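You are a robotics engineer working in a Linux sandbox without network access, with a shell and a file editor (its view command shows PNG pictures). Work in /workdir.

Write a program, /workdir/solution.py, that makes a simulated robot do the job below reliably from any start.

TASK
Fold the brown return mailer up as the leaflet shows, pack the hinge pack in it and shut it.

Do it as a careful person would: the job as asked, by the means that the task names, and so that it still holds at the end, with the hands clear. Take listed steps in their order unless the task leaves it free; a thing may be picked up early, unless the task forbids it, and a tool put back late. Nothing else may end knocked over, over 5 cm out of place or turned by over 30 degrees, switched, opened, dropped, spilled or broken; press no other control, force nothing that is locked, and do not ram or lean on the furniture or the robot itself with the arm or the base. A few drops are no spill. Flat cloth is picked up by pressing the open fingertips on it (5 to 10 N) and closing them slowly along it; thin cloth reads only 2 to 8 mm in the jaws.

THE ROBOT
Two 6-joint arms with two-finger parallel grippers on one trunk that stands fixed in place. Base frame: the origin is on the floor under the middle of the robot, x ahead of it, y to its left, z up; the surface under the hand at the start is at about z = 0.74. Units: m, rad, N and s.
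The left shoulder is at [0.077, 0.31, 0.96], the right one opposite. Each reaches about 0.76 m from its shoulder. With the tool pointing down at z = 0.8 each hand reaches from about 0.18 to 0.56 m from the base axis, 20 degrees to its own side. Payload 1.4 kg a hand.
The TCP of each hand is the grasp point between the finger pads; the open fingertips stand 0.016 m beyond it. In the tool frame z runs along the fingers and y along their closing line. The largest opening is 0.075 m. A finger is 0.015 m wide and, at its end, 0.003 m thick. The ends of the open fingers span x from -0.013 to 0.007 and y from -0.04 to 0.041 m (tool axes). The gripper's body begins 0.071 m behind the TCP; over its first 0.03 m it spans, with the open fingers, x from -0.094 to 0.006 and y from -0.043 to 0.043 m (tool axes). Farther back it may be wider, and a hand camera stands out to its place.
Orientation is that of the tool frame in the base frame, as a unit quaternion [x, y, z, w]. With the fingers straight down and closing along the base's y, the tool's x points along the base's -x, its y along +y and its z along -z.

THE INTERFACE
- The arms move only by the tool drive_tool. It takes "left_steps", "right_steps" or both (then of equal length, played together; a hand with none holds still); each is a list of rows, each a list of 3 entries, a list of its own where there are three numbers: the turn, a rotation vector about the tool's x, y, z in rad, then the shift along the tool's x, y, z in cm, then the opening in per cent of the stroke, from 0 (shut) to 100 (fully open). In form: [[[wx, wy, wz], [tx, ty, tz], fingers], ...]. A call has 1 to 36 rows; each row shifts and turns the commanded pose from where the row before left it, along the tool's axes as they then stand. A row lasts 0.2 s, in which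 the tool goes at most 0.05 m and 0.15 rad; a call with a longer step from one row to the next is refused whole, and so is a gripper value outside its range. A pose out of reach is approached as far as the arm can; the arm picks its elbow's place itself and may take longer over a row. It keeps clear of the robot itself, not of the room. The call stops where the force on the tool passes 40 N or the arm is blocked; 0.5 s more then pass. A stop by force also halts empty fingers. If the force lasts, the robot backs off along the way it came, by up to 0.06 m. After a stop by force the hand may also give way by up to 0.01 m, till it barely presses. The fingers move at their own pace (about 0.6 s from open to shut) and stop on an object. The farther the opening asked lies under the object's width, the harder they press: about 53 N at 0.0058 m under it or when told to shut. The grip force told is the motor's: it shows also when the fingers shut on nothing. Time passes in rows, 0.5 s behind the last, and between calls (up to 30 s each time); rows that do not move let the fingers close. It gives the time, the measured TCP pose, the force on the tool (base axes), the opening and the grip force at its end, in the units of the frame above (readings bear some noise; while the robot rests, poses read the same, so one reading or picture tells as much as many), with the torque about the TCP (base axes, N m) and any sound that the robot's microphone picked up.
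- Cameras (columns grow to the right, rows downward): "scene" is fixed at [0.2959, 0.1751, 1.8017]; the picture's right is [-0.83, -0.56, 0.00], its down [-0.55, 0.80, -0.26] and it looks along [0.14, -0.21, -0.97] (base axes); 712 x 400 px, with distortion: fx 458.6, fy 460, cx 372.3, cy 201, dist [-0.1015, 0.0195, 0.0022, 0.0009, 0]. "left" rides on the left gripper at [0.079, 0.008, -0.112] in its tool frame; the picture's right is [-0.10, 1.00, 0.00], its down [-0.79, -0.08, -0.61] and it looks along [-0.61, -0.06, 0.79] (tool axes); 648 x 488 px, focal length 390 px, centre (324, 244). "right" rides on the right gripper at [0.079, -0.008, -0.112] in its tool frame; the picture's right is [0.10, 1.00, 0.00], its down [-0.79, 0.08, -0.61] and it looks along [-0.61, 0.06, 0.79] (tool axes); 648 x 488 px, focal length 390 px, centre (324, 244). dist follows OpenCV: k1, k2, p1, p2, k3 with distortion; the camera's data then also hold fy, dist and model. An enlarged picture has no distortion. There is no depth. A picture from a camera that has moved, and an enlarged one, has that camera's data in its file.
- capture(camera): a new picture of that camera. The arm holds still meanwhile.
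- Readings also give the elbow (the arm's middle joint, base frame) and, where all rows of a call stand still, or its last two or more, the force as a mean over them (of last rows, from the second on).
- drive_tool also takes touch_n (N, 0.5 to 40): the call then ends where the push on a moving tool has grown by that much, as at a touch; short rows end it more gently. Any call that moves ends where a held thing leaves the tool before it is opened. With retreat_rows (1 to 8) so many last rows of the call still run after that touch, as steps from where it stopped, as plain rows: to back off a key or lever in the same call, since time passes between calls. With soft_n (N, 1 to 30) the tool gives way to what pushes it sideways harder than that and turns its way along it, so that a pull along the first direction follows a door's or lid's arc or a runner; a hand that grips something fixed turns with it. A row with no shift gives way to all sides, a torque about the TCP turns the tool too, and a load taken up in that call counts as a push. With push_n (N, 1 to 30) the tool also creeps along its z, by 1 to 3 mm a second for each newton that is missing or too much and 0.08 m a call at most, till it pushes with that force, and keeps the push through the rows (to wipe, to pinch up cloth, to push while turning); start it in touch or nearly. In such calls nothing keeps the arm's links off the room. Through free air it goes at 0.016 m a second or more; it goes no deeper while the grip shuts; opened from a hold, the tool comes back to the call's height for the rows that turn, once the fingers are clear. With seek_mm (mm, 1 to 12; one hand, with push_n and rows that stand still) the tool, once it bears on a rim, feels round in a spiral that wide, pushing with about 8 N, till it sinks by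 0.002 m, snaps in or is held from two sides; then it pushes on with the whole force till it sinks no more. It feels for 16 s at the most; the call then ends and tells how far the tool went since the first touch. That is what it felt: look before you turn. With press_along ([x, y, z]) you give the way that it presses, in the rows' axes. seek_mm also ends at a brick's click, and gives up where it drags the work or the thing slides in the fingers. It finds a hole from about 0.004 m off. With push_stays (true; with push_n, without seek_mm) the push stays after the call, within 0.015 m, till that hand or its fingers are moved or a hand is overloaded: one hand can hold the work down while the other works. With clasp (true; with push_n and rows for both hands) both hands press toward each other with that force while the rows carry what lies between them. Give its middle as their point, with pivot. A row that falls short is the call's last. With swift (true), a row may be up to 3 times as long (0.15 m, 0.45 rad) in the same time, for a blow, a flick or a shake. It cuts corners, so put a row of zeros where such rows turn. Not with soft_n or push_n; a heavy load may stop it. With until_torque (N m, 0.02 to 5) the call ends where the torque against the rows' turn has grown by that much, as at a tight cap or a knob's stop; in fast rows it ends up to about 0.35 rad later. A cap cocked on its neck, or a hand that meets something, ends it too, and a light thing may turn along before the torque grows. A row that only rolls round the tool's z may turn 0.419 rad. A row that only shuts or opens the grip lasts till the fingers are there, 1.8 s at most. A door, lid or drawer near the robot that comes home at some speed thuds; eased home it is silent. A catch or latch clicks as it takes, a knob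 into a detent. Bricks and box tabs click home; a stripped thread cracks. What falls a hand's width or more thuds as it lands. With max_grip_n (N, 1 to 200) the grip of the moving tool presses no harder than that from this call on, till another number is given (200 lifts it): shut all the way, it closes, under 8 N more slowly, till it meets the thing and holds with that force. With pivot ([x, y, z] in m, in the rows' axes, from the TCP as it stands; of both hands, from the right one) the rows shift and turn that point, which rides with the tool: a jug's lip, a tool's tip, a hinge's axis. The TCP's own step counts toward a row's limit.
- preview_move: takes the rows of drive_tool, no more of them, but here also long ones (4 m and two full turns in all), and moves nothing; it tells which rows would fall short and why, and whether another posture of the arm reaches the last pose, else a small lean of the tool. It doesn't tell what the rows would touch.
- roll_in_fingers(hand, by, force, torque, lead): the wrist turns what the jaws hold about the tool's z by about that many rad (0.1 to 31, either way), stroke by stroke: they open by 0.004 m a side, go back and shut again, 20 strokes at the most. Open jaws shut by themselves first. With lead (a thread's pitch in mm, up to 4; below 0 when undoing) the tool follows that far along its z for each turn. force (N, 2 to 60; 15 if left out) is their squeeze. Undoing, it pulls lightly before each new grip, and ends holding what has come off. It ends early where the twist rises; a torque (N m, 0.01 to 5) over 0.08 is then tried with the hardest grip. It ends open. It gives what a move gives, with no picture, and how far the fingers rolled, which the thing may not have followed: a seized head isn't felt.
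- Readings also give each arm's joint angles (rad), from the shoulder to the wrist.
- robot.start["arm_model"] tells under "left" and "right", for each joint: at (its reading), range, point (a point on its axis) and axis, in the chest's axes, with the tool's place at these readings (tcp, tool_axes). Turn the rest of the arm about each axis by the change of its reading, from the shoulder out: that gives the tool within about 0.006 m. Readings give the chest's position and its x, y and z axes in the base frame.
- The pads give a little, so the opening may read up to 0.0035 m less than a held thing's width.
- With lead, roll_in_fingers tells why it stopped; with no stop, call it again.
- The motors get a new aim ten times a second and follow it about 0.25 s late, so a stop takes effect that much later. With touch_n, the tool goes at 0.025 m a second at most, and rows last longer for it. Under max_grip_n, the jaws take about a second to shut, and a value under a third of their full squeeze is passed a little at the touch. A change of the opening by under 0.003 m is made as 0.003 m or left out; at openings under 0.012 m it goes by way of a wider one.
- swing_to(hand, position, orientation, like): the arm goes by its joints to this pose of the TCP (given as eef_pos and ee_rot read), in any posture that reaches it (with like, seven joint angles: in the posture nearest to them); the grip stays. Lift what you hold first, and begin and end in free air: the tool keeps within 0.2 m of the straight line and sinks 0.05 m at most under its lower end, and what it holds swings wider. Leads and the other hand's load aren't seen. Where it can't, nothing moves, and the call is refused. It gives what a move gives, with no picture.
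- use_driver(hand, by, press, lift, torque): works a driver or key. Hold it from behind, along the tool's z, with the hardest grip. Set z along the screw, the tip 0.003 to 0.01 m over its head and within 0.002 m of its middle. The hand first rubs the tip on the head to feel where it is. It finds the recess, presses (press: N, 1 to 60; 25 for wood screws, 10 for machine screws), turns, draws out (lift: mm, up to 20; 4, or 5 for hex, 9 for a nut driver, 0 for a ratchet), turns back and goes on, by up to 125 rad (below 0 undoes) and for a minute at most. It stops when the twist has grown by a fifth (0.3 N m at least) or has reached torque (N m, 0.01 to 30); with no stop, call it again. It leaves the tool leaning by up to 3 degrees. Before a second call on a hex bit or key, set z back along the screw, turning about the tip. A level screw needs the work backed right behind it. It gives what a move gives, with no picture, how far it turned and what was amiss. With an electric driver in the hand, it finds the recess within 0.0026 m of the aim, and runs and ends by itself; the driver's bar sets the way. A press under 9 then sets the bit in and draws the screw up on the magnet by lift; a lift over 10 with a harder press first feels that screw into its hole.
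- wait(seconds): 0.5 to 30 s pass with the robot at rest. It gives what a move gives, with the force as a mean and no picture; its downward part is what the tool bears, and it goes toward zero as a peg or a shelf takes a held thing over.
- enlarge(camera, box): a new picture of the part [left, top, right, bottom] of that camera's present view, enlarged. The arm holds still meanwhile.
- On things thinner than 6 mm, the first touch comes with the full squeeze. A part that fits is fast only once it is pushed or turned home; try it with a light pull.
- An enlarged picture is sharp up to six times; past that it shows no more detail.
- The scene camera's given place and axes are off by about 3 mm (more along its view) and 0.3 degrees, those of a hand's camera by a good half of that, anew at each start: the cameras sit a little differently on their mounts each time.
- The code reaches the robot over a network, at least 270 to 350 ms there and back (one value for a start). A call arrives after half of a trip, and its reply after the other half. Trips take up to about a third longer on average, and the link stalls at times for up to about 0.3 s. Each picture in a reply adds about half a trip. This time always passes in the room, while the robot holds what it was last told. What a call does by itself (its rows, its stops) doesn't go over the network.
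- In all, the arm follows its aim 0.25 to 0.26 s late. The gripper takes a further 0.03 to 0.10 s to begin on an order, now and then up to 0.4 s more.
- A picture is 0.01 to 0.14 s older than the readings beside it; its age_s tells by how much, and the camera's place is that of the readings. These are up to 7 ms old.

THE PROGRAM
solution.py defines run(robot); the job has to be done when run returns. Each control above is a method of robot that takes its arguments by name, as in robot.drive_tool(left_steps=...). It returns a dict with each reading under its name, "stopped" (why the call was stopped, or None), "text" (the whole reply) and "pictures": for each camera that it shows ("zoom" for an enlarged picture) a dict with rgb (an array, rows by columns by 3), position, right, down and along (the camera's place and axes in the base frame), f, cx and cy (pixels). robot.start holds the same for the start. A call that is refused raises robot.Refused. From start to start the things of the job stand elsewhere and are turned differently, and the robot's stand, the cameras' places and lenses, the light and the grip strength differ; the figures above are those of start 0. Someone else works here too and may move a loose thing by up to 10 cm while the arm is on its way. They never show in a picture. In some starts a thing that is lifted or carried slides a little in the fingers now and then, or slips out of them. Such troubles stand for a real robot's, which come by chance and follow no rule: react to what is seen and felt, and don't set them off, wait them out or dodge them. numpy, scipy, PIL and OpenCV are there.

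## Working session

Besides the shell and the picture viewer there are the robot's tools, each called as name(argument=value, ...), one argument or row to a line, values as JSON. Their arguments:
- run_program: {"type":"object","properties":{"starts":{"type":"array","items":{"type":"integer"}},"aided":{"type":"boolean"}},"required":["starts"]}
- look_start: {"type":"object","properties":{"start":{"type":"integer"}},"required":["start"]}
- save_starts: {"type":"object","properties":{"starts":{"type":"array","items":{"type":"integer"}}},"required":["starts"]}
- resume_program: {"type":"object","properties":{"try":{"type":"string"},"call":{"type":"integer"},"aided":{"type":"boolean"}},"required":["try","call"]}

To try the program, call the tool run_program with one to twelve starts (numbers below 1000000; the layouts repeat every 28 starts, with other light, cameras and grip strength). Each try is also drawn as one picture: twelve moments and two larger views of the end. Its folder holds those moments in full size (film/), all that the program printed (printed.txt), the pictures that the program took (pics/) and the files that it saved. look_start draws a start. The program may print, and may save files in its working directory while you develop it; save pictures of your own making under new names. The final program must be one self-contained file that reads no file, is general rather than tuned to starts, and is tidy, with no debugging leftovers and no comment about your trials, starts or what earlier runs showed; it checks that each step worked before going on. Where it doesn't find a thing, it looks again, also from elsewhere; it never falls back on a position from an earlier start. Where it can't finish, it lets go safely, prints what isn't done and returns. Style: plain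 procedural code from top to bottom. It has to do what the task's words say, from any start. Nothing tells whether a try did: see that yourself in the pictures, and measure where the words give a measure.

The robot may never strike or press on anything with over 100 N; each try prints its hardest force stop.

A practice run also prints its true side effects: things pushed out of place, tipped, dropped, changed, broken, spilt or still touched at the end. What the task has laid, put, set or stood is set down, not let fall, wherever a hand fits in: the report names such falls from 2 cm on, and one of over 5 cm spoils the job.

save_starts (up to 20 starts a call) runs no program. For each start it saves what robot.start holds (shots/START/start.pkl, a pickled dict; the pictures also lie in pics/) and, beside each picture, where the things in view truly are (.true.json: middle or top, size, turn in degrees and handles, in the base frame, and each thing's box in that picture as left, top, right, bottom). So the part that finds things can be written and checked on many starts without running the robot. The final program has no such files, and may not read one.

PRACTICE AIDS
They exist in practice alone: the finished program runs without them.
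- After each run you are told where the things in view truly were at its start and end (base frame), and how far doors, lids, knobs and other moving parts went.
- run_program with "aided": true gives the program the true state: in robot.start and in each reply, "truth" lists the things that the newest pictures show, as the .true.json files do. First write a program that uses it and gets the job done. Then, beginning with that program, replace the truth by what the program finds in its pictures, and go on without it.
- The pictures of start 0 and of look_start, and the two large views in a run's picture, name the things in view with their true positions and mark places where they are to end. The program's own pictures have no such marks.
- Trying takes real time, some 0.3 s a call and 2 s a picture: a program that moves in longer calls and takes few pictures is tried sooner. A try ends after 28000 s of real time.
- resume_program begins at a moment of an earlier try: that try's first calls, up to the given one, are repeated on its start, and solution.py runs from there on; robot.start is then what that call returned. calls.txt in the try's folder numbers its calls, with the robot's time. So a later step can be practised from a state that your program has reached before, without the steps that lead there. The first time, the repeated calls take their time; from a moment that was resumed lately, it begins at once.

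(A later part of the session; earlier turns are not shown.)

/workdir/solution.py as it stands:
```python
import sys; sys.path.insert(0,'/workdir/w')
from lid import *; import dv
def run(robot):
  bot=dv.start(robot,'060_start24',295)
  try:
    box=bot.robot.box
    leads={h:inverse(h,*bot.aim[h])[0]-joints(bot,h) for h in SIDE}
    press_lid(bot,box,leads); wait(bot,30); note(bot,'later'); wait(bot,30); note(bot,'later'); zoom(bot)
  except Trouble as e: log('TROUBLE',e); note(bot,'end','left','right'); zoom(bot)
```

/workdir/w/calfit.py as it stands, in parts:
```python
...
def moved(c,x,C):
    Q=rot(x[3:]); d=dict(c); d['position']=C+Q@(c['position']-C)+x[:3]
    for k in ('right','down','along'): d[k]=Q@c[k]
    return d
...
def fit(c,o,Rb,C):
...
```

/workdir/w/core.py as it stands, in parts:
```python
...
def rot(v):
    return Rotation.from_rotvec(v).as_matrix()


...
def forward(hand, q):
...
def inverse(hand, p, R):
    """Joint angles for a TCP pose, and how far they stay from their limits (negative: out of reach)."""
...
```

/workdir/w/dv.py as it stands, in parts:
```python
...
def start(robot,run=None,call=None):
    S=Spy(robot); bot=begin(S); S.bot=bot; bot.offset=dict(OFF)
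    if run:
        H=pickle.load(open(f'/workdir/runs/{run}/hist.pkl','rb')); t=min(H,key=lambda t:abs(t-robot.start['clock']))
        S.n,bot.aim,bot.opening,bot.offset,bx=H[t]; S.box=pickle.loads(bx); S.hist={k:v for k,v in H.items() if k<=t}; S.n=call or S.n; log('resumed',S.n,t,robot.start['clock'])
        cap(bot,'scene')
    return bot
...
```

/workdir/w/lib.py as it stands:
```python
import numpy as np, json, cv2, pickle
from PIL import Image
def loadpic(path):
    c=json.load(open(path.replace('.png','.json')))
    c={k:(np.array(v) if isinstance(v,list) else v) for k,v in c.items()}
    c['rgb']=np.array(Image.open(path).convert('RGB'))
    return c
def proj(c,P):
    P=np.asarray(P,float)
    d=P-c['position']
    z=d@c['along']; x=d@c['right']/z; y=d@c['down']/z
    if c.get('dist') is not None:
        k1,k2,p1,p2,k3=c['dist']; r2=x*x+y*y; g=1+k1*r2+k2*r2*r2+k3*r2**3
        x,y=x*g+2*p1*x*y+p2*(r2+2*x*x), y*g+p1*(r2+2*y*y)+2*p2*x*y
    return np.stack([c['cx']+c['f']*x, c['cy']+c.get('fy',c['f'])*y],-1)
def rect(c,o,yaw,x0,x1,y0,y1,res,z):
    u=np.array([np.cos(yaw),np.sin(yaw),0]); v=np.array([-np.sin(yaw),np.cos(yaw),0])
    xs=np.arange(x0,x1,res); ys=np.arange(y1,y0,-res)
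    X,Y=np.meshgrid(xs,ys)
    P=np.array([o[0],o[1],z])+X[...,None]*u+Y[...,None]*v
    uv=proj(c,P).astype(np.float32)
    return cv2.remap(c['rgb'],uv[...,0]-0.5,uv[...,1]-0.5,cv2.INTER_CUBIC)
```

```bash
cd /workdir; w/L 200 's/ (L|R)(BE|FE|IW|OW|WT|LW)=[0-9]+//g; s/ (B|F)=(8[89]|9[012])//g'
```

```text
resumed 295 584.8 584.8
[297] (68 52) miss (-1 1 5) l(1 -36 73) f(-3 8 -4) g30 r(-0 58 44) f(-2 -2 -1) g0 Lid=68 Flap=109 |408 -22 741 y-151 t0
[298] (70 50) miss (-1 1 6) l(1 -38 69) f(-1 8 0) g30 r(0 58 44) f(-1 -3 -1) g0 Lid=72 Flap=105 |408 -22 741 y-151 t0
[299] (72 48) miss (-1 -1 3) l(1 -38 70) f(-0 6 -1) g30 r(0 58 44) f(-1 -3 -1) g0 Lid=71 Flap=104 |408 -22 741 y-151 t0
[300] (73 42) miss (0 -3 1) l(-0 -38 70) f(-1 7 1) g30 r(-0 58 44) f(-1 -2 -1) g0 Lid=71 Flap=102 |408 -21 741 y-151 t0
[301] (74 36) miss (-1 -5 -0) l(1 -38 71) f(0 5 2) g33 r(2 55 44) f(-4 0 -1) g0 Lid=69 Flap=103 |407 -19 741 y-151 t0
[302] (76 30) miss (-1 -5 -4) l(1 -41 73) f(-3 10 0) g36 r(2 53 45) f(-4 1 -1) g0 Lid=69 Flap=103 |406 -16 741 y-152 t0
[303] (77 24) miss (-0 -5 -4) l(0 -43 72) f(-3 12 -0) g39 r(2 53 46) f(-4 2 -1) g0 Lid=69 Flap=103 |405 -16 741 y-152 t0
[304] (80 21) miss (1 -9 -8) l(-1 -41 72) f(-4 13 -2) g39 r(1 54 46) f(-6 4 -1) g0 Lid=70 Flap=102 |405 -16 741 y-152 t0
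[305] (84 18) miss (2 -7 -3) l(-2 -45 62) f(-3 10 -3) g42 r(-1 57 46) f(-0 1 -0) g0 Lid=77 Flap=100 |405 -16 741 y-152 t0
[306] (88 16) miss (1 -6 -2) l(-1 -47 55) f(-4 13 -2) g42 r(-1 57 45) f(1 -0 -0) g0 Lid=83 Flap=96 |405 -16 741 y-152 t0
[307] (93 15) miss (1 -6 -2) l(-1 -47 48) f(-3 12 -3) g42 r(-0 57 44) f(3 -1 -0) g0 Lid=89 Flap=91 |405 -16 741 y-152 t0
[308] (94 15) miss (1 -6 -1) l(-1 -48 47) f(-2 10 -3) g42 r(1 59 43) f(0 -0 -0) g0 Lid=89 Flap=90 |405 -16 741 y-152 t0
[309] (94 15) miss (1 -6 -2) l(-1 -48 47) f(-2 7 -4) g42 r(1 59 43) f(1 -1 -0) g0 Lid=90 Flap=90 |405 -16 741 y-152 t0
[310] up l(0 -51 76) f(-2 8 1) g42 Lid=90 Flap=90 |405 -16 741 y-152 t0
[313] shut Lid=90 Flap=90 |405 -16 741 y-152 t0
[314] later Lid=90 Flap=90 |405 -16 741 y-152 t0
[315] later Lid=90 Flap=90 |405 -16 741 y-152 t0
```

```bash
cd /workdir; ls runs/061_start24/pics | tail -3; cp $(ls runs/061_start24/pics/*zoom.png | tail -1) w/z.png; cat w/pushing.py w/steps.py | head -130
```

```text
361_scene.png
382_zoom.json
382_zoom.png
import numpy as np, cv2
from kin import *
HALF=[(0,-96),(8,-99),(11,-107),(91,-107),(91,-105),(116,-103),(140.5,-88),(140.5,-60),(140.5,-55.8),(147.8,-55.8),(147.8,-51.5),(205.2,-48.6),
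      (205.2,48.6),(147.8,51.5),(147.8,55.8),(140.5,55.8),(140.5,88),(116,103),(91,105),(91,108),(83,110.5),(96,114),(108,124),(119,139),(127,153.5),(127,191),(83,206),(83,213.8),(78,213.8),(78,239),(72,254),(56,260.6),(0,260.6)]
OUTLINE=np.array(HALF+[(-x,y) for x,y in HALF[-2:0:-1]])/1000
CENTROID=np.array([0,0.0535]); GYRATION=0.15
def turn2(a):
    c,s=np.cos(a),np.sin(a); return np.stack([np.stack([c,-s],-1),np.stack([s,c],-1)],-2)
def strokes():
    spots=[((35,-107),(0,1)),((70,-107),(0,1)),((105,-104),(-0.08,1)),((140.5,-78),(-1,0)),((140.5,78),(-1,0)),((184,-50),(0,1)),((184,50),(0,-1)),
           ((207,0),(-1,0)),((207,-30),(-1,0)),((207,30),(-1,0)),((127,172),(-1,0)),((108,197),(-0.32,-0.95)),((115,133),(-0.8,0.6)),((78,232),(-1,0)),((40,260.6),(0,-1)),((0,260.6),(0,-1))]
    spots+=[((-p[0],p[1]),(-n[0],n[1])) for p,n in spots if p[0]]
    out=[]
    for p,n in spots:
        p=np.array(p)/1000; n=np.array(n,float); r=p-CENTROID
        for a in (-0.3,0,0.3):
            f=turn2(a)@n; w=(r[0]*f[1]-r[1]*f[0])/GYRATION**2+1e-6
            speed=np.linalg.norm(f+w*np.array([-r[1],r[0]]))
            for length in (0.012,0.02,0.03,0.045,0.06,0.08,0.1,0.125,0.15,0.18):
                t=np.linspace(0,length/speed,5); pole=CENTROID+np.array([-f[1],f[0]])/w
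                shift=pole-turn2(w*t)@pole
                out.append((w*t,shift,shift+turn2(w*t)@p,p-n*0.02,n))
    return [np.array(x) for x in zip(*out)]
TURNS,SHIFTS,PATHS,ENTRIES,NORMALS=strokes()
SHOULDER={h:np.array([0.06,0.3*s]) for h,s in SIDE.items()}
def options(o,yaw,edge,pack):
    M=turn2(yaw); path=o+np.concatenate([ENTRIES[:,None],PATHS],1)@M.T
    reach=np.array([np.linalg.norm(path-SHOULDER[h],axis=2).max(1) for h in SIDE])
    os_=o+SHIFTS@M.T; yaws=yaw+TURNS
    c=os_+turn2(yaws)@CENTROID
    ok=(reach.min(0)<0.6)&(path[:,:,0].min(1)>max(edge+0.025,0.235))&(c[:,:,0].min(1)>edge+0.10)&(c[:,:,0].max(1)<max(c[0,0,0]+0.01,edge+0.28))
    if pack is not None:
        local=((pack-os_)[...,None,:]@turn2(yaws))[...,0,:]
        gap=np.linalg.norm(local[:,:,None]-OUTLINE,axis=3).min(2)
        ok&=(gap.min(1)>min(0.08,gap[0,0]-0.002))&(np.linalg.norm(path-pack,axis=2).min(1)>0.11)
    return ok,os_[:,-1],yaws[:,-1],path,reach.argmin(0)
def miss(o,yaw,goals):
    best=np.inf
    for go,gy in goals:
        d=(o+turn2(yaw)@CENTROID)-(go+turn2(gy)@CENTROID); a=(yaw-gy+np.pi)%(2*np.pi)-np.pi
        best=np.minimum(best,np.sqrt(d[...,0]**2+(0.5*d[...,1])**2+(0.16*a)**2))
    return best
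def plan(o,yaw,goals,edge,pack):
    ok,o1,y1,path,hand=options(o,yaw,edge,pack)
    first=np.where(ok,miss(o1,y1,goals),np.inf); best=None
    order=np.argsort(first); order=order[np.isfinite(first[order])]
    for i in np.r_[order[:25],order[25::12]]:
        ok2,o2,y2,_,_=options(o1[i],y1[i],edge,None)
        score=min(first[i],np.where(ok2,miss(o2,y2,goals),np.inf).min()+0.003)+0.25*first[i]
        if best is None or score<best[0]: best=(score,i)
    if best is None: return None
    i=best[1]
    return list(SIDE)[hand[i]],path[i],turn2(yaw)@NORMALS[i],o1[i],y1[i]
if __name__=='__main__':
    import json,glob,time
    XE=dict(zip(range(28),[.205,.25,.2,.205,.3,.25,.2,.3,.205,.25,.2,.2,.3,.25,.2,.2,.3,.2,.25,.2,.25,.2,.25,.2,.2,.3,.2,.25]))
    rng=np.random.default_rng(0)
    for s in range(28):
        t=json.load(open(glob.glob(f'/workdir/shots/{s}/**/*scene*.true.json',recursive=True)[0])); t=t if isinstance(t,list) else t['things']
        d={x['name']:x for x in t}; o=np.array(d['brown return mailer']['centre'][:2]); yaw=np.radians(d['brown return mailer']['yaw'])
        e=XE[s]; goals=[(np.array([e+0.155,-0.02]),np.pi)]; pack=np.array([0.6,d['hinge pack']['centre'][1]+0.13]); t0=time.time()
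        for k in range(25):
            if miss(o,yaw,goals)<0.012: break
            h,path,n,o,yaw=plan(o,yaw,goals,e,pack); o=o+rng.normal(0,0.004,2); yaw+=rng.normal(0,0.02)
        print(s,k,np.round(o,3),round(np.degrees(yaw)),round(time.time()-t0,1),end=' | ')
from dev import *
import pushing as PU
ez=A(0,0,1)
def azim(v): return np.degrees(np.arctan2(v[1],v[0]))
def push_blank(b,goals,XE,pack):
    last=None; R=hand_R(0); b.both(*[[(A(0.30,0.36*SIDE[h],0.93),R,0)] for h in SIDE])
    for k in range(14):
        b.frame(); o=b.o[:2]; yaw=np.radians(b.yaw); m=PU.miss(o,yaw,goals)
        if m<0.012: break
        pl=PU.plan(o,yaw,goals,XE,pack)
        if pl is None: log('no stroke'); raise Abort()
        h,path,n,o1,y1=pl
        if last and last!=h: home(b,last)
        last=h; sh=PU.SHOULDER[h]; far=np.linalg.norm(path-sh,axis=1).max(); rad=azim(path[3]-sh)
        R,depth=stroke_pose(h,path)
        P=lambda p,z:(at(A(p[0],p[1],TABLE+z),R),R,0)
        p0=b.cmd[h][0].copy(); p0[2]=max(p0[2],0.80)
        d=path[-1]-path[-2]; d*=0.004/np.linalg.norm(d)
        b.move(h,[(p0,b.cmd[h][1],0),P(path[0],0.04),P(path[0],0.01)],step=0.03)
        b.move(h,[P(path[0],-depth)]+[P(p,-depth) for p in path[1:-1]]+[P(path[-1]+d,-depth),P(path[-1]+d,-depth),P(path[-1]-d,0.01),P(path[-1]-d,0.04)],f'push->{I(o1*1000)} {np.degrees(y1):.0f} d{depth*1000:.0f}',step=0.015)
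    if last: home(b,last)
def home(b,h):
    s=SIDE[h]; p0=b.cmd[h][0].copy(); p0[2]=max(p0[2],0.85); R=hand_R(0)
    b.move(h,[(p0,b.cmd[h][1],None),(A(0.30,0.36*s,0.93),R,None)])

def about(pose,C,axis,deg):
    Q=rot(axis*np.radians(deg)); return (C+Q@(pose[0]-C),Q@pose[1],None)
def aim(h,P,z,y,fin=None):
    """tool along z, closing along +-y; the roll that the arm likes best"""
    Rs=[np.stack([np.cross(k*y,z),k*y,z],1) for k in (1,-1)]
    if fin is not None: return max(Rs,key=lambda R:-R[:,0]@fin)
    return max(Rs,key=lambda R:ik(h,at(P,R),R)[1])
def catch_poses(h,E,u,L,deep=27,g=0.06,dip=30):
    a=np.radians(dip); z=u*np.cos(a)-ez*np.sin(a); n=u*np.sin(a)+ez*np.cos(a)
    R=aim(h,E,z,n); low=lambda g:(0,-np.sign(R[:,1]@n)*g/2,TIP); G=g/0.00075
    P=lambda du,dz:(at(E+u*du/1000+ez*dz/1000,R,low(g)),R,G)
    T=E+u*L/1000-z*(L-deep)/1000+ez*0.002
    shut=[(at(T,R,low(k)),R,k/0.00075) for k in (0.05,0.04,0.03,0.02,0.01)]+[(at(T,R,low(0.003)),R,0)]*4
    return [P(-25,60),P(-15,25)],[P(-13,4)],[P(deep+3,6)],shut
def carry(b,h,o,yaw,lift=0.0,n=4):
    p,R=b.cmd[h]; d=(yaw-b.yaw+180)%360-180; out=[]
    for t in np.linspace(0,1,n+1)[1:]:
        Q=rot(ez*np.radians(d*t)); out.append((b.o+(o-b.o)*t+Q@(p-b.o)+ez*lift*t,Q@R,None))
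    b.o,b.yaw,b.Rb=o,yaw,rot(ez*np.radians(yaw))
    return out
def shifted(b,h,d,g=None): return (b.cmd[h][0]+d,b.cmd[h][1],g)
def lever_catch(b):
    b.frame(); ex,ey,_=b.Rb.T
    Rp=hand_R(-60,35,0); R0=hand_R(-60,20,0); P=b.B(-40,-93,3)
    b.move('left',[(at(A(P[0]+0.09,P[1],0.81),R0),R0,0),(at(P+A(0.02,0,0.025),Rp),Rp,0),(at(P+ez*0.004,Rp),Rp,0)],'over',step=0.03)
    h='right'; near,down,slide,shut=catch_poses(h,b.B(127,172,0),-ex,45)
    b.move(h,near); b.move(h,down,'down',step=0.015); b.cap(h)
    b.move('left',[(at(P-ez*0.018,Rp),Rp,0)],'lever',step=0.004); b.cap(h); b.cap('scene')
    if b.T['']['tilt']<5: raise Abort()
    b.move(h,slide,'in',step=0.015); b.cap(h)
    b.move('left',[(at(P+ez*0.004,Rp),Rp,0)],'unlever',step=0.004)
    b.move('left',[(at(P+A(0.02,0,0.025),Rp),Rp,0),(at(A(P[0]+0.09,P[1],0.81),R0),R0,0)]); home(b,'left')
    b.move(h,shut,'pinch'); b.cap(h)
def wrench_cmd(h,P,R,F,M,off,g=None):
    p=at(P,R,off); q=ik(h,p,R)[0]
    p1,R1,_=fk(h,q+jac(h,q).T@np.r_[F,np.cross(P-p,F)+M]/K)
    return (p1,R1,g)
def pinch_up(b,h,x,N=16,sq=9,top=9,G=0.068,verbose=True):
    b.frame(); ex,ey,_=b.Rb.T
    R0=aim(h,b.B(x,-80,0),-ez,ey); s=np.sign(R0[:,1]@ey)
```

View /workdir/w/z.png

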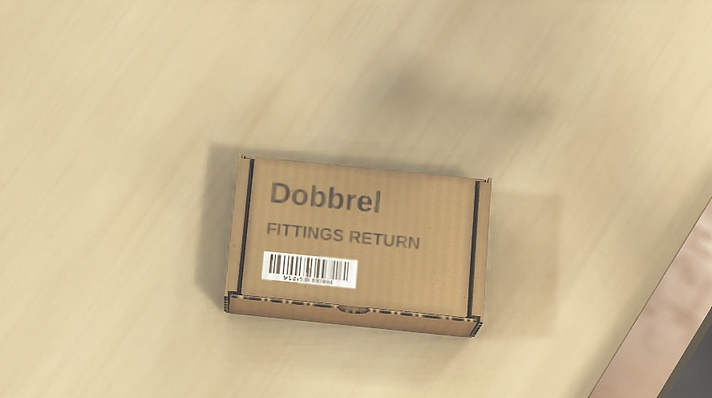

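```bash
cd /workdir; sed -n 1,200p w/steps.py | grep -n "def stroke_pose" -A 16; grep -l -i "drag" runs/*/solution.py | head; ls shots/3 shots/3/pics; for r in runs/00[3-9]* runs/01[0-2]*; do echo "== $r"; head -c 500 $r/log.txt 2>/dev/null | head -4; done
```

```text
93:def stroke_pose(h,path):
94-    sh=PU.SHOULDER[h]; rad=azim(path[3]-sh); d=np.r_[path[-1]-path[1],0]; d/=np.linalg.norm(d); best=None
95-    for lean in (0,10,20,30):
96-        for fin in range(-90,91,30):
97-            R=hand_R(rad+fin,lean,rad+180); score=-0.015*lean-0.001*abs(fin); den=9
98-            for p in (path[0],path[-1]):
99-                P=A(p[0],p[1],TABLE); q,m=ik(h,at(P+ez*0.04,R),R); J=jac(h,q); Jt=J[:3]+np.cross(J[3:].T,R[:,2]*TIP).T
100-                C=Jt/K@Jt.T*1000; den=min(den,C[2,2]-1.1*C[2]@d)
101-                score-=20*max(0,0.15-m)+200*max(0,0.18-(at(P,R)+HAND@R.T)[:,0].min())
102-            score+=min(den,1.5)
103-            if best is None or score>best[0]: best=(score,R,den)
104-    return best[1],np.clip(best[2]*0.003,0.004,0.008)
runs/007_start0/solution.py
runs/008_start0/solution.py
runs/009_start0/solution.py
runs/017_start4/solution.py
shots/3:
pics
start.pkl

shots/3/pics:
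000_left.json
000_left.png
000_left.true.json
000_right.json
000_right.png
000_right.true.json
000_scene.json
000_scene.png
000_scene.true.json
== runs/003_start0
== runs/004_start0
== runs/005_start0
== runs/006_start0
1.4 [0.2927, -0.01, 1.2337] [-0.3, 0.632, 0.309, 0.645] [-0.3, -2.3, -3.6] [0.897, -0.506, 0.0, 1.99, 0.065, 1.58, 0.003] None []
3.4 [0.2924, -0.0078, 1.2278] [-0.307, 0.635, 0.31, 0.638] [0.2, 0.5, 0.2] [0.895, -0.501, 0.0, 1.995, 0.07, 1.564, 0.002] None []
6.1 [0.2579, 0.0198, 1.2695] [0.231, 0.667, 0.669, 0.234] [-0.2, -0.4, -1.0] [0.899, -0.501, 0.0, 2.0, 0.068, 1.569, 1.567] None []
7.2 [0.2579, 0.0198, 1.2695] [0.231, 0.667, 0.669, 0.234] [0.3, -0.8, 0.2] [0.899, -0.501, 0.0, 2.0, 0.068,== runs/007_start0
<class 'list'>
[1] 2s above r [395.8, -100.1, 787.5] e[-0.8, 0.1, -1.5] F[-6.5, -3.0, 1.2] g74.9    | [[0.395, -0.1, 0.741], -95.0, 0]
[2] cap right  | [[0.395, -0.1, 0.741], -95.0, 0]
[3] zoom  | [[0.395, -0.1, 0.741], -95.0, 0]
== runs/008_start0
--- open 10N
[1] 2s above r [394.5, -101.6, 783.2] e[0.5, 1.6, -2.2] F[-4.7, -2.0, 1.7] g74.9   | [[0.395, -0.1, 0.741], -95.0, 0]
[2] 4s touch r [395.3, -100.4, 766.0] e[-0.3, 0.4, -35.0] F[1.3, 1.5, -0.7] g74.9 stopped in row 1 (right hand): the force on the tool changed by as much as was asked; the commanded pose now lies on the row's line, as far along as t  | [[0.395, -0.1, 0.741], -95.0, 0]
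[3] 8s drag r [398.1, -54.9, 761.5] e[-2.8, 14.5, 4.5] F[-1.9, -6.4, 9.4] g74.5   | [[0.396, -0.067,== runs/009_start0
--- open
[1] 2s above r [394.8, -101.3, 783.5] e[0.2, 1.3, -2.5] F[-7.3, -3.7, 1.2] g74.9   | [[0.395, -0.1, 0.741], -95.0, 0]
[2] 4s press r [397.1, -99.7, 760.2] e[-2.1, -0.3, -21.2] F[-4.2, -3.8, 8.7] g74.9   | [[0.395, -0.1, 0.741], -95.0, 0]
[3] 7s wait l [272.2, 448.9, 987.9] e[0.0, -0.1, 0.0] F[0.3, -0.4, -0.2] g74.9 r [397.1, -99.6, 760.3] e[-2.1, -0.4, -21.3] F[-2.5, -2.6, 8.1] g74.9   | [[0.395, -0.1, 0.741], -95.0, 0]
== runs/010_start0
[1] 4s above l [390.5, -29.6, 787.2] e[-3.0, -2.2, -3.3] F[-2.9, 3.6, 1.1] g0.0 r [296.3, -160.9, 793.3] e[0.9, 0.6, -0.7] F[0.3, 1.2, 0.7] g74.9   | [[0.395, -0.1, 0.741], -95.0, 0]
[2] 7s down l [380.2, -18.8, 759.4] e[-19.1, 20.0, -40.3] F[-3.3, 3.3, 15.6] g0.0 r [292.3, -163.0, 770.4] e[-1.1, -0.8, -7.1] F[-2.1, -1.6, 10.9] g74.9   | [[0.395, -0.1, 0.741], -95.0, 0]
[-73.1 -18.9   5.1] [  68.4 -127.     3.2]
[3] cap right  | [[0.395, -0.1, 0.741], -95.0, 0]
== runs/011_start0
[1] 4s above l [387.1, -41.0, 786.7] e[-0.4, -0.8, -2.8] F[-3.4, 5.0, 1.2] g0.0 r [297.9, -145.9, 794.0] e[0.6, 0.6, -1.4] F[0.3, 0.8, 0.8] g74.9   | [[0.395, -0.1, 0.741], -95.0, 0]
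[2] 6s down l [390.9, -43.0, 761.6] e[-4.2, 1.2, -10.7] F[-2.1, 0.9, 3.3] g0.0 r [299.1, -144.6, 770.9] e[-0.6, -0.7, -9.3] F[-3.3, -1.9, 16.1] g74.9   | [[0.396, -0.101, 0.741], -94.0, 0]
[3] 8s hold l [390.5, -40.3, 758.6] e[-37.3, 45.2, -50.1] F[0.5, -0.5, 12.6] g0.0   | [[0.396, -0.101, 0.741], -94.0, 0]
[-52.  == runs/012_start0
[1] 3s above r [313.6, -133.8, 857.2] e[-0.8, 0.8, -1.2] F[-5.0, -4.4, 0.2] g74.9   | [[0.395, -0.1, 0.741], -95.0, 0]
[2] 5s tilt r [311.7, -130.7, 778.8] e[-1.1, -2.1, -3.0] F[-0.9, -2.5, 2.0] g74.9   | [[0.395, -0.1, 0.741], -95.0, 0]
[3] 6s down r [311.9, -130.5, 759.9] e[-1.3, -2.3, -14.1] F[-2.1, -3.0, 11.2] g74.9   | [[0.395, -0.1, 0.741], -95.0, 0]
[np.float64(0.7492445607519276), np.float64(0.7388567225436187)]
```

```bash
cd /workdir/w; cat > t.py <<'EOF'
from calfit import *
import core, json, glob, dv
for s in range(0,40):
    st=pickle.load(open(f'/workdir/shots/{s}/start.pkl','rb'))
    t=json.load(open(glob.glob(f'/workdir/shots/{s}/**/*scene*.true.json',recursive=True)[0])); t=t if isinstance(t,list) else t['things']
    T={x['name']:x for x in t}['brown return mailer']; o=np.array([*T['centre'][:2],0.74]); Rb=rot([0,0,np.radians(T['yaw'])])
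    line=f'{s:2d}'
    for h in ('right',):
        c={k:(np.array(v) if isinstance(v,list) else v) for k,v in st['pictures'][h].items()}
        p=np.array(st[h+'_eef_pos']); R=Rot.from_quat(st[h+'_ee_rot']).as_matrix()
        q=core.inverse(h,p,R)[0]; p1,R1=core.forward(h,q+dv.OFF[h]); x0=np.r_[p1-p,Rot.from_matrix(R1@R.T).as_rotvec()]
        c1=moved(c,x0,p); x,sd,n,res=fit(c1,o,Rb,p1)
        line+=f' {h[0]} {np.round(p,2)} pred {np.round(x0[:3]*1000).astype(int)} {np.round(np.degrees(x0[3:]),1)} resid {np.round(x[:3]*1000).astype(int)} {np.round(np.degrees(x[3:]),1)} sd {sd[:3].max()*1000:.1f} {np.degrees(sd[3:].max()):.1f} n{n} {res:.2f}'
    print(line)
EOF
python3 t.py
```

```text
 0 r [ 0.29 -0.16  0.99] pred [ 3  2 -5] [-0.3 -1.8 -0.3] resid [-1 -9  8] [-2.7  3.4  2.3] sd 1.1 0.2 n209 0.34
 1 r [ 0.36 -0.22  0.95] pred [ 3  2 -4] [-0.7 -1.7 -0.3] resid [-6 -4  3] [1.9 0.2 0.2] sd 1.1 0.2 n142 0.50
 2 r [ 0.32 -0.24  1.01] pred [ 3  2 -5] [-0.7 -1.7 -0.3] resid [ 0 -4  5] [-1.   1.8  2.5] sd 3.1 0.5 n106 0.05
 3 r [ 0.31 -0.13  0.95] pred [ 2  2 -4] [-0.2 -1.8 -0.3] resid [ -1 -16   6] [-2.6  5.  -1.7] sd 0.8 0.1 n205 0.43
 4 r [ 0.3  -0.14  0.99] pred [ 3  3 -5] [-0.2 -1.8 -0.3] resid [-5 -5  8] [-0.3  0.6 -1.5] sd 1.3 0.2 n198 0.36
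 5 r [ 0.26 -0.06  1.  ] pred [ 2  3 -4] [ 0.3 -1.8 -0.3] resid [-2 -8  5] [-1.3  3.7 -2.5] sd 1.1 0.2 n190 0.44
 6 r [ 0.35 -0.18  0.95] pred [ 2  2 -4] [-0.5 -1.8 -0.3] resid [-9 -8  2] [ 3.7  1.2 -1. ] sd 3.4 0.7 n97 0.46
 7 r [ 0.37 -0.2   0.95] pred [ 3  2 -4] [-0.6 -1.8 -0.3] resid [-2  2  6] [-0.3 -2.3  2.7] sd 0.7 0.1 n172 0.42
 8 r [ 0.3  -0.32  1.02] pred [ 4  0 -5] [-1.2 -1.4 -0.3] resid [0 0 0] [0.1 0.  0.5] sd 19.9 5.4 n3 0.01
 9 r [ 0.25 -0.1   1.02] pred [ 2  3 -5] [ 0.2 -1.9 -0.3] resid [ -5 -14   8] [0.1 3.1 0.3] sd 2.5 0.5 n121 0.58
10 r [ 0.33 -0.22  0.95] pred [ 2  2 -5] [-0.7 -1.7 -0.3] resid [-5 -3  4] [-1.7  1.6 -0.2] sd 0.7 0.2 n156 0.08
11 r [ 0.27 -0.28  0.95] pred [ 3  0 -5] [-1.  -1.6 -0.3] resid [-6  7  7] [ 0.8 -0.9  1.3] sd 7.4 1.8 n51 0.51
12 r [ 0.28 -0.27  1.03] pred [ 4  1 -5] [-0.9 -1.6 -0.3] resid [-4 -7  8] [-1.4  3.1  3.9] sd 1.3 0.2 n186 0.36
13 r [ 0.29 -0.17  1.02] pred [ 3  2 -5] [-0.3 -1.8 -0.3] resid [-2 -3  7] [-2.8  1.4  2.5] sd 1.2 0.2 n174 0.11
14 r [ 0.37 -0.24  0.95] pred [ 3  2 -4] [-0.8 -1.7 -0.3] resid [0 0 0] [0. 0. 0.] sd 20.0 5.7 n0 0.00
15 r [ 0.36 -0.16  0.95] pred [ 2  3 -4] [-0.4 -1.8 -0.3] resid [ -2 -12   2] [-0.4  5.5  3.3] sd 1.0 0.2 n128 0.26
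16 r [ 0.33 -0.21  0.95] pred [ 2  2 -5] [-0.6 -1.7 -0.3] resid [-4 -1  6] [ 0.3  0.5 -0.7] sd 1.1 0.2 n180 0.49
17 r [ 0.33 -0.37  0.99] pred [ 3  0 -4] [-1.4 -1.2 -0.3] resid [-6 -1  6] [0.3 2.2 1.7] sd 0.8 0.1 n205 0.44
18 r [ 0.31 -0.13  0.95] pred [ 2  2 -4] [-0.2 -1.8 -0.3] resid [-4 -4  4] [ 0.3  3.  -1.6] sd 1.1 0.2 n170 0.50
19 r [ 0.31 -0.13  0.98] pred [ 2  3 -4] [-0.2 -1.9 -0.3] resid [ -3 -12   7] [-2.7  3.  -1.4] sd 1.1 0.2 n194 0.43
20 r [ 0.31 -0.12  0.95] pred [ 2  3 -4] [-0.1 -1.9 -0.3] resid [-4  1  7] [ 1.8  0.8 -1.9] sd 1.2 0.2 n193 0.31
21 r [ 0.34 -0.21  0.95] pred [ 2  2 -4] [-0.6 -1.8 -0.3] resid [-4 -4  6] [0.2 3.1 0.2] sd 1.0 0.2 n160 0.44
22 r [ 0.32 -0.54  0.95] pred [ 3 -1 -3] [-1.8 -0.5 -0.3] resid [-20  10   0] [-1.6 -3.2 -1.3] sd 9.6 1.2 n41 0.52
23 r [ 0.28 -0.18  1.02] pred [ 3  2 -5] [-0.3 -1.8 -0.3] resid [-4  1  3] [-0.6  1.5 -0.7] sd 1.0 0.2 n171 0.04
24 r [ 0.3  -0.15  1.02] pred [ 3  3 -5] [-0.3 -1.8 -0.3] resid [-4  2  5] [-0.5 -0.6 -0.3] sd 1.1 0.2 n191 0.45
25 r [ 0.29 -0.27  1.02] pred [ 4  1 -5] [-0.9 -1.6 -0.3] resid [-7 -1  8] [1.9 2.5 2. ] sd 1.5 0.2 n200 0.43
26 r [ 0.29 -0.17  1.02] pred [ 3  2 -5] [-0.3 -1.8 -0.3] resid [-5 -6  6] [-1.   1.6  1.2] sd 1.6 0.2 n196 0.45
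27 r [ 0.35 -0.18  0.95] pred [ 2  2 -4] [-0.5 -1.8 -0.3] resid [-3 -3  6] [-1.1  2.1 -4.7] sd 0.8 0.2 n168 0.46
28 r [ 0.28 -0.17  1.01] pred [ 3  2 -5] [-0.3 -1.8 -0.3] resid [-1 -9  6] [-2.4  3.3  2. ] sd 1.3 0.2 n207 0.32
29 r [ 0.3  -0.15  0.97] pred [ 2  2 -5] [-0.3 -1.8 -0.3] resid [-4 -2  3] [0.8 0.6 0. ] sd 1.2 0.2 n161 0.10
30 r [ 0.33 -0.21  0.95] pred [ 2  2 -4] [-0.6 -1.7 -0.3] resid [ 2 -7  5] [-1.2  1.8  2.4] sd 2.2 0.5 n103 0.06
31 r [ 0.31 -0.12  0.99] pred [ 2  3 -4] [-0.1 -1.8 -0.3] resid [ -2 -15   6] [-2.6  4.9 -1.4] sd 1.0 0.2 n208 0.41
32 r [ 0.35 -0.19  0.95] pred [ 2  2 -4] [-0.5 -1.8 -0.3] resid [-4 -3  4] [ 0.1  0.6 -1.6] sd 0.9 0.2 n190 0.46
33 r [ 0.31 -0.12  0.99] pred [ 2  3 -4] [-0.1 -1.8 -0.3] resid [-4 -8  6] [-0.2  3.9 -2.5] sd 1.1 0.2 n202 0.46
34 r [ 0.26 -0.08  0.99] pred [ 2  3 -5] [ 0.2 -1.8 -0.3] resid [-5 -6  6] [ 1.2  3.1 -1.4] sd 0.8 0.1 n202 0.05
35 r [ 0.35 -0.18  0.95] pred [ 2  2 -4] [-0.5 -1.8 -0.3] resid [-5  1  7] [-0.1 -2.1  2.7] sd 0.6 0.1 n179 0.42
36 r [ 0.33 -0.36  0.98] pred [ 3  0 -4] [-1.4 -1.3 -0.3] resid [-6 -5  6] [ 1.1 -1.9  4. ] sd 0.8 0.1 n185 0.20
37 r [ 0.26 -0.08  0.99] pred [ 2  3 -5] [ 0.2 -1.8 -0.3] resid [-4 -7  5] [-1.   2.8  0.3] sd 1.2 0.2 n158 0.43
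38 r [ 0.24 -0.48  1.02] pred [ 3 -2 -4] [-1.8 -0.5 -0.3] resid [-6  4  2] [ 2.1  1.6 -0.3] sd 1.9 0.4 n85 0.15
39 r [ 0.26 -0.29  0.98] pred [ 3  0 -5] [-1.  -1.5 -0.3] resid [-4 -2  6] [ 2.5 -0.8  1.6] sd 1.0 0.2 n165 0.38
```

```bash
cd /workdir/w; cat fitc.py; cat ../runs/033_start24/solution.py; cat ../runs/009_start0/log.txt | cut -c1-200 | head -30
```

```text
import pickle,re,numpy as np
from kin import *
from scipy.optimize import least_squares
D=pickle.load(open('/workdir/runs/021_start24/prev.pkl','rb'))
S=[];free=[]
for path,t in D:
    ms=re.findall(r'(left|right) hand would fall short: row ([\d, ]+) \(row (\d+): ([^;]+);',t)
    if not ms: free.append({h:path[h][-1] for h in SIDE}); continue
    if any('other arm' not in m[3] for m in ms): continue
    k=min(int(m[2]) for m in ms)
    if k<3: continue
    S.append({h:((path[h][k-1][0]+path[h][k-2][0])/2,path[h][k-1][1]) for h in SIDE})
print(len(S),len(free))
def feats(S):
    F={}
    for h in SIDE:
        P=np.array([s[h][0] for s in S]); R=np.array([s[h][1] for s in S]); L=np.array([fk(h,ik(h,*s[h])[0])[2] for s in S]); F[h]=(P,R,L)
    return F
F=feats(S)
def segd(a0,a1,b0,b1):
    u=a1-a0;v=b1-b0;w=a0-b0; a=(u*u).sum(-1)+1e-12;b=(u*v).sum(-1);c=(v*v).sum(-1)+1e-12;d=(u*w).sum(-1);e=(v*w).sum(-1)
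    s=np.clip((b*e-c*d)/(a*c-b*b+1e-14),0,1); t=np.clip((b*s+e)/c,0,1); s=np.clip((b*t-d)/a,0,1)
    return np.linalg.norm(w+s[:,None]*u-t[:,None]*v,axis=1)
def caps(F,h,x):
    P,R,L=F[h]; out=[(L[:,1],L[:,2],x[0]),(L[:,2],L[:,3],x[1])]
    for c in x[2:].reshape(-1,5):
        out.append((P+R@np.array([c[0],0,c[1]]),P+R@np.array([c[2],0,c[3]]),c[4]))
    return out
def dist(x,F=F,arg=False):
    d=np.array([segd(a[0],a[1],b[0],b[1])-a[2]-b[2] for a in caps(F,'left',x) for b in caps(F,'right',x)])
    return d.argmin(0) if arg else d.min(0)
if __name__=='__main__':
  for init in ([[-.044,-.167,-.044,-.08,.05]],[[-.044,-.167,-.044,-.08,.05],[-.03,-.06,0,0,.03]],[[-.044,-.167,-.044,-.08,.05],[-.03,-.06,0,0,.03],[0.02,-.11,.079,-.112,.03]]):
    x=np.r_[0.04,0.04,np.ravel(init)]
    r=least_squares(dist,x,loss='soft_l1',f_scale=0.004)
    print(np.round(r.x[:2],3),np.round(r.x[2:].reshape(-1,5),3),np.round(np.percentile(r.fun,[2,10,50,90,98])*1000,1),np.bincount(dist(r.x,arg=True)))
import sys; sys.path.insert(0,'/workdir/w')
from steps import *
def run(robot):
    b=Bot(robot); R=hand_R(0); b.both(*[[(A(0.30,0.36*SIDE[h],0.93),R,100)] for h in SIDE]); b.cap('scene'); b.frame()
    rng=np.random.default_rng(1); D=[]
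    for h in SIDE:
        s=SIDE[h]; n=0; L=[]
        while n<16:
            R=hand_R(rng.uniform(-150,150),rng.uniform(0,60),s*rng.uniform(60,220)); P=b.B(rng.uniform(-120,120),rng.uniform(-80,120),rng.uniform(50,130))
            p=at(P,R); q,m=ik(h,p,R); cam=p+R@A(0.079,0,-0.112); al=R@A(-0.61,0,0.79)
            if m<0.2 or al[2]>-0.45 or (p+HAND@R.T)[:,0].min()<0.2 or (p+HAND@R.T)[:,2].min()<0.8: continue
            hit=cam-al*(cam[2]-TABLE)/al[2]
            if np.linalg.norm(hit-b.B(0,40,0))>0.11: continue
            L.append((q[5],p,R)); n+=1
        for _,p,R in sorted(L,key=lambda x:x[0]):
            q0=ik(h,*b.cmd[h])[0]; q1=ik(h,p,R)[0]
            path=[fk(h,q0+(q1-q0)*t)[:2]+(100,) for t in (0.25,0.5,0.75,1)]
            try: b.move(h,path)
            except Abort: continue
            c=b.cap(h); D.append((h,c,{k:v for k,v in b.r.items() if k not in('pictures','text')},b.cmd[h],b.T['']))
        home(b,h)
    pickle.dump(D,open('cal.pkl','wb'))
--- open
[1] 2s above r [394.8, -101.3, 783.5] e[0.2, 1.3, -2.5] F[-7.3, -3.7, 1.2] g74.9   | [[0.395, -0.1, 0.741], -95.0, 0]
[2] 4s press r [397.1, -99.7, 760.2] e[-2.1, -0.3, -21.2] F[-4.2, -3.8, 8.7] g74.9   | [[0.395, -0.1, 0.741], -95.0, 0]
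[3] 7s wait l [272.2, 448.9, 987.9] e[0.0, -0.1, 0.0] F[0.3, -0.4, -0.2] g74.9 r [397.1, -99.6, 760.3] e[-2.1, -0.4, -21.3] F[-2.5, -2.6, 8.1] g74.9   | [[0.395, -0.1, 0.741], -95.0, 0]
[4] 9s drag r [397.3, -83.2, 761.6] e[-2.3, 13.2, -22.6] F[-2.3, -6.0, 8.4] g74.5   | [[0.395, -0.089, 0.741], -95.0, 0]
[5] 11s drag r [398.0, -54.8, 761.8] e[-3.0, 14.8, -22.8] F[-2.6, -6.4, 9.1] g74.5   | [[0.396, -0.065, 0.741], -96.0, 0]
[6] 13s drag r [399.8, -23.9, 762.4] e[-4.8, 13.9, -23.4] F[-6.7, -9.6, 9.0] g74.5   | [[0.396, -0.039, 0.741], -97.0, 0]
[7] 14s up r [399.7, -25.9, 789.6] e[0.1, 2.0, 2.8] F[5.5, 6.6, -1.8] g74.9   | [[0.396, -0.039, 0.741], -97.0, 0]
MOVED [ 1. 61.  0.] -2.0
--- shut
[8] 15s above r [395.2, -42.6, 777.9] e[0.8, 3.6, 3.1] F[3.0, 2.5, -0.9] g0.0   | [[0.396, -0.039, 0.741], -97.0, 0]
[9] 17s press r [398.0, -39.2, 759.1] e[-2.0, 0.2, -20.1] F[0.1, 0.3, 8.2] g0.0   | [[0.396, -0.039, 0.741], -97.0, 0]
[10] 20s wait l [272.3, 448.9, 987.9] e[-0.1, -0.1, 0.0] F[0.3, 0.4, -0.9] g74.9 r [398.0, -39.2, 759.3] e[-2.0, 0.2, -20.3] F[-0.1, -0.1, 7.4] g0.0   | [[0.396, -0.039, 0.741], -97.0, 0]
[11] 22s drag r [399.9, -44.6, 760.0] e[-3.9, -24.4, -21.0] F[1.1, 4.6, 7.9] g0.0   | [[0.396, -0.039, 0.741], -97.0, 0]
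[12] 24s drag r [405.0, -71.0, 760.4] e[-9.0, -28.0, -21.4] F[2.1, 5.2, 6.0] g0.0   | [[0.4, -0.058, 0.741], -96.0, 0]
[13] 26s drag r [407.5, -100.9, 760.0] e[-11.5, -28.1, -21.0] F[2.6, 4.9, 6.5] g0.0   | [[0.401, -0.08, 0.741], -96.0, 0]
[14] 27s up r [405.2, -101.8, 792.3] e[2.3, 0.9, -2.3] F[-4.1, -2.7, -1.0] g0.0   | [[0.401, -0.081, 0.741], -96.0, 0]
MOVED [  5. -42.   0.] 1.0
--- shut lean y
[15] 28s above r [394.0, -81.8, 777.9] e[1.5, 0.8, 2.1] F[1.9, 0.2, 2.0] g0.0   | [[0.401, -0.081, 0.741], -96.0, 0]
[16] 30s press r [395.9, -81.1, 760.8] e[-0.4, 0.1, -32.8] F[-8.5, -4.9, 21.2] g0.0   | [[0.401, -0.081, 0.741], -96.0, 0]
[17] 33s wait l [272.3, 448.9, 987.9] e[-0.1, -0.1, 0.0] F[-0.2, 0.7, -0.3] g74.9 r [396.0, -81.1, 760.8] e[-0.5, 0.1, -32.8] F[-7.6, -4.8, 21.0] g0.0   | [[0.401, -0.081, 0.741], -96.0, 0]
[18] 35s drag r [393.3, -78.5, 761.4] e[-17.8, -2.5, -33.4] F[-2.7, -1.5, 19.0] g0.0   | [[0.401, -0.08, 0.741], -96.0, 0]
[19] 36s drag r [390.7, -77.7, 762.0] e[-35.2, -3.3, -34.0] F[0.4, -1.7, 17.6] g0.0   | [[0.401, -0.08, 0.741], -96.0, 0]
[20] 38s drag r [388.3, -76.8, 762.6] e[-52.8, -4.2, -34.6] F[4.2, -3.5, 13.1] g0.0   | [[0.401, -0.08, 0.741], -96.0, 0]
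[21] 40s up r [388.2, -75.9, 794.8] e[0.1, -0.9, -2.2] F[-1.9, -0.8, 0.0] g0.0   | [[0.393, -0.078, 0.742], -96.0, 0]
MOVED [-8.  3.  0.] 0.0
--- shut lean x
[22] 42s above r [393.1, -84.0, 780.2] e[-0.1, -0.8, -0.7] F[-4.6, -0.4, 1.0] g0.0   | [[0.393, -0.078, 0.742], -96.0, 0]
[23] 43s press r [393.5, -82.8, 762.8] e[-0.5, -2.0, -15.3] F[-3.6, -2.5, 7.2] g0.0   | [[0.393, -0.078, 0.741], -96.0, 0]
```

```bash
cd /workdir/w; python3 fitc.py 2>&1 | tail -30 | cut -c1-200
```

```text
383 236
[0.062 0.068] [[-0.073 -0.039  0.18   0.037  0.007]] [-26.2 -12.8  -0.3  17.1  38.4] [  0  12   0  10 199  37   0  60  65]
[0.066 0.013] [[-0.051 -0.155 -0.06  -0.198  0.062]
 [ 0.057 -0.076 -0.062 -0.013  0.005]] [-25.4 -13.7   0.   16.4  40. ] [ 21   0  41   1   0   0   0   0  34   0 147  46   0   0  67  26]
[ 0.065 -0.018] [[-0.056 -0.19  -0.047 -0.151  0.064]
 [ 0.01  -0.074 -0.065  0.191  0.004]
 [ 0.09  -0.123  0.11   0.008 -0.028]] [-24.6 -13.2  -0.5  18.4  38.3] [ 13   0  39   0   0   0   0   0   0   0  37   0 192   6  20   0   0  22
  40   0   0   0  14]
```

```bash
cd /workdir/w; cat > t.py <<'EOF'
import pickle,glob,json,numpy as np
for s in range(0,28):
    st=pickle.load(open(f'/workdir/shots/{s}/start.pkl','rb'))
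    t=json.load(open(glob.glob(f'/workdir/shots/{s}/**/*scene*.true.json',recursive=True)[0])); t=t if isinstance(t,list) else t['things']
    d={x['name']:x for x in t}; c=st['pictures']['scene']; m=d['brown return mailer']; p=d.get('hinge pack',{})
    print(s,np.round(st['chest position'],3),m['centre'],m['yaw'],p.get('centre'),p.get('yaw'),np.round(c['position'],2),np.round(c['along'],2),round(c['f']),c['rgb'].shape[:2])
print([k for k in st if k not in('pictures',)]); print({k:(v if k!='rgb' else 0) for k,v in c.items()})
EOF
python3 t.py | tr -s ' '
```

```text
0 [0. 0. 0.96] [0.395, -0.1, 0.741] -95.0 [0.508, 0.188, 0.753] -88.0 [0.3 0.18 1.8 ] [ 0.14 -0.21 -0.97] 459 (400, 712)
1 [-0. 0. 0.96] [0.449, -0.132, 0.741] -120.0 [0.634, 0.132, 0.753] -91.0 [0.42 0.12 1.82] [ 0.12 -0.2 -0.97] 469 (400, 712)
2 [-0. -0. 0.96] [0.363, -0.149, 0.741] 15.0 [0.574, 0.07, 0.753] -89.0 [ 0.25 -0.01 1.88] [ 0.16 0.03 -0.99] 420 (400, 712)
3 [ 0. -0. 0.96] [0.402, -0.065, 0.741] -105.0 [0.549, 0.185, 0.753] -89.0 [0.27 0.29 1.84] [ 0.22 -0.36 -0.9 ] 506 (400, 712)
4 [ 0. -0. 0.96] [0.474, -0.082, 0.741] -94.0 [0.659, 0.146, 0.753] -92.0 [0.35 0.31 1.86] [ 0.22 -0.38 -0.9 ] 514 (400, 712)
5 [-0. 0. 0.96] [0.461, 0.019, 0.741] -110.0 [0.605, 0.215, 0.753] -90.0 [ 0.41 -0.22 1.77] [ 0.21 0.23 -0.95] 514 (400, 712)
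6 [-0. 0. 0.96] [0.4, -0.064, 0.741] 28.0 [0.582, 0.238, 0.753] -89.0 [0.34 0.02 1.85] [ 0.1 0.04 -0.99] 376 (400, 712)
7 [ 0. -0. 0.96] [0.491, -0.164, 0.741] -172.0 [0.663, 0.141, 0.753] -90.0 [ 0.49 -0.37 1.84] [ 0.17 0.2 -0.96] 437 (400, 712)
8 [0. 0. 0.96] [0.399, -0.235, 0.741] -112.0 [0.533, 0.016, 0.753] -88.0 [0.3 0.16 1.79] [ 0.17 -0.33 -0.93] 487 (400, 712)
9 [ 0. -0. 0.96] [0.427, 0.002, 0.741] -150.0 [0.609, 0.237, 0.753] -89.0 [0.41 0.13 1.83] [ 0.14 -0.14 -0.98] 437 (400, 712)
10 [-0. -0. 0.96] [0.37, -0.097, 0.741] -123.0 [0.52, 0.118, 0.753] -89.0 [0.01 0.47 1.69] [ 0.38 -0.44 -0.81] 425 (400, 712)
11 [-0. -0. 0.96] [0.389, -0.239, 0.741] 33.0 [0.556, -0.007, 0.753] -88.0 [0.24 0.15 1.88] [ 0.21 -0.37 -0.91] 481 (400, 712)
12 [-0. 0. 0.96] [0.476, -0.219, 0.741] -23.0 [0.686, 0.05, 0.753] -89.0 [0.41 0.26 1.84] [ 0.14 -0.43 -0.89] 514 (400, 712)
13 [ 0. -0. 0.96] [0.423, -0.094, 0.741] 122.0 [0.632, 0.091, 0.753] -88.0 [ 0.49 -1.11 1.66] [ 0.05 0.79 -0.61] 514 (400, 712)
14 [0. 0. 0.96] [0.454, -0.196, 0.741] 112.0 [0.576, 0.103, 0.753] -93.0 [0.25 0.3 1.83] [ 0.23 -0.45 -0.86] 514 (400, 712)
15 [ 0. -0. 0.96] [0.377, -0.048, 0.741] -76.0 [0.546, 0.208, 0.753] -90.0 [ 0.22 -0.15 1.83] [ 0.26 0.07 -0.96] 407 (400, 712)
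16 [ 0. -0. 0.96] [0.462, -0.174, 0.741] -57.0 [0.677, 0.081, 0.753] -88.0 [0.54 0.42 1.8 ] [ 0.03 -0.5 -0.87] 514 (400, 712)
17 [ 0. -0. 0.96] [0.403, -0.254, 0.741] -107.0 [0.555, 0.013, 0.753] -88.0 [0.02 0. 2.19] [ 0.35 -0.01 -0.93] 514 (400, 712)
18 [0. 0. 0.96] [0.424, -0.098, 0.741] -37.0 [0.628, 0.188, 0.753] -91.0 [0.28 0.24 1.85] [ 0.22 -0.34 -0.91] 511 (400, 712)
19 [ 0. -0. 0.96] [0.447, -0.061, 0.741] -97.0 [0.587, 0.161, 0.753] -89.0 [0.27 0.4 1.81] [ 0.2 -0.47 -0.86] 514 (400, 712)
20 [0. 0. 0.96] [0.475, -0.012, 0.741] -76.0 [0.638, 0.252, 0.753] -93.0 [0.39 0.45 1.77] [ 0.16 -0.41 -0.9 ] 490 (400, 712)
21 [-0. -0. 0.96] [0.377, -0.15, 0.741] -116.0 [0.577, 0.069, 0.753] -89.0 [0.33 0.33 1.81] [ 0.14 -0.45 -0.88] 514 (400, 712)
22 [-0. -0. 0.96] [0.415, -0.092, 0.741] -93.0 [0.617, 0.188, 0.753] -88.0 [ 0.37 -0.28 1.89] [ 0.19 0.2 -0.96] 514 (400, 712)
23 [-0. -0. 0.96] [0.395, -0.161, 0.741] -165.0 [0.568, 0.124, 0.753] -89.0 [0.25 0.05 1.81] [ 0.17 0.02 -0.98] 389 (400, 712)
24 [-0. -0. 0.96] [0.449, -0.07, 0.741] 175.0 [0.574, 0.25, 0.753] -89.0 [0.29 0.37 2.15] [ 0.17 -0.25 -0.95] 514 (400, 712)
25 [-0. -0. 0.96] [0.463, -0.245, 0.741] -78.0 [0.691, 0.018, 0.753] -89.0 [0.21 0.11 1.87] [ 0.34 -0.35 -0.87] 493 (400, 712)
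26 [-0. -0. 0.96] [0.449, -0.122, 0.742] -86.0 [0.575, 0.064, 0.753] -89.0 [ 0.44 -0.07 1.73] [ 0.14 -0.06 -0.99] 322 (400, 712)
27 [-0. -0. 0.96] [0.438, -0.102, 0.741] -58.0 [0.611, 0.147, 0.753] -87.0 [0.34 0.15 1.8 ] [ 0.23 -0.19 -0.96] 457 (400, 712)
['stopped', 'text', 'clock', 'left_eef_pos', 'left_ee_rot', 'left_contact_force', 'left_moment', 'left_finger_gap', 'left_grip_force', 'left_joint angles', 'left_elbow', 'right_eef_pos', 'right_ee_rot', 'right_contact_force', 'right_moment', 'right_finger_gap', 'right_grip_force', 'right_joint angles', 'right_elbow', 'chest position', 'chest axes', 'arm_model']
{'position': array([0.3351, 0.1505, 1.7956]), 'right': array([-0.6399, -0.7685, 0. ]), 'down': array([-0.7341, 0.6113, -0.2956]), 'along': array([ 0.2271, -0.1891, -0.9553]), 'f': 457.1, 'cx': 372.3, 'cy': 201.0, 'fy': 458.5, 'dist': array([-0.1015, 0.0195, 0.0022, 0.0009, 0. ]), 'model': 'radial', 'age_s': 0.037, 'rgb': 0}
```

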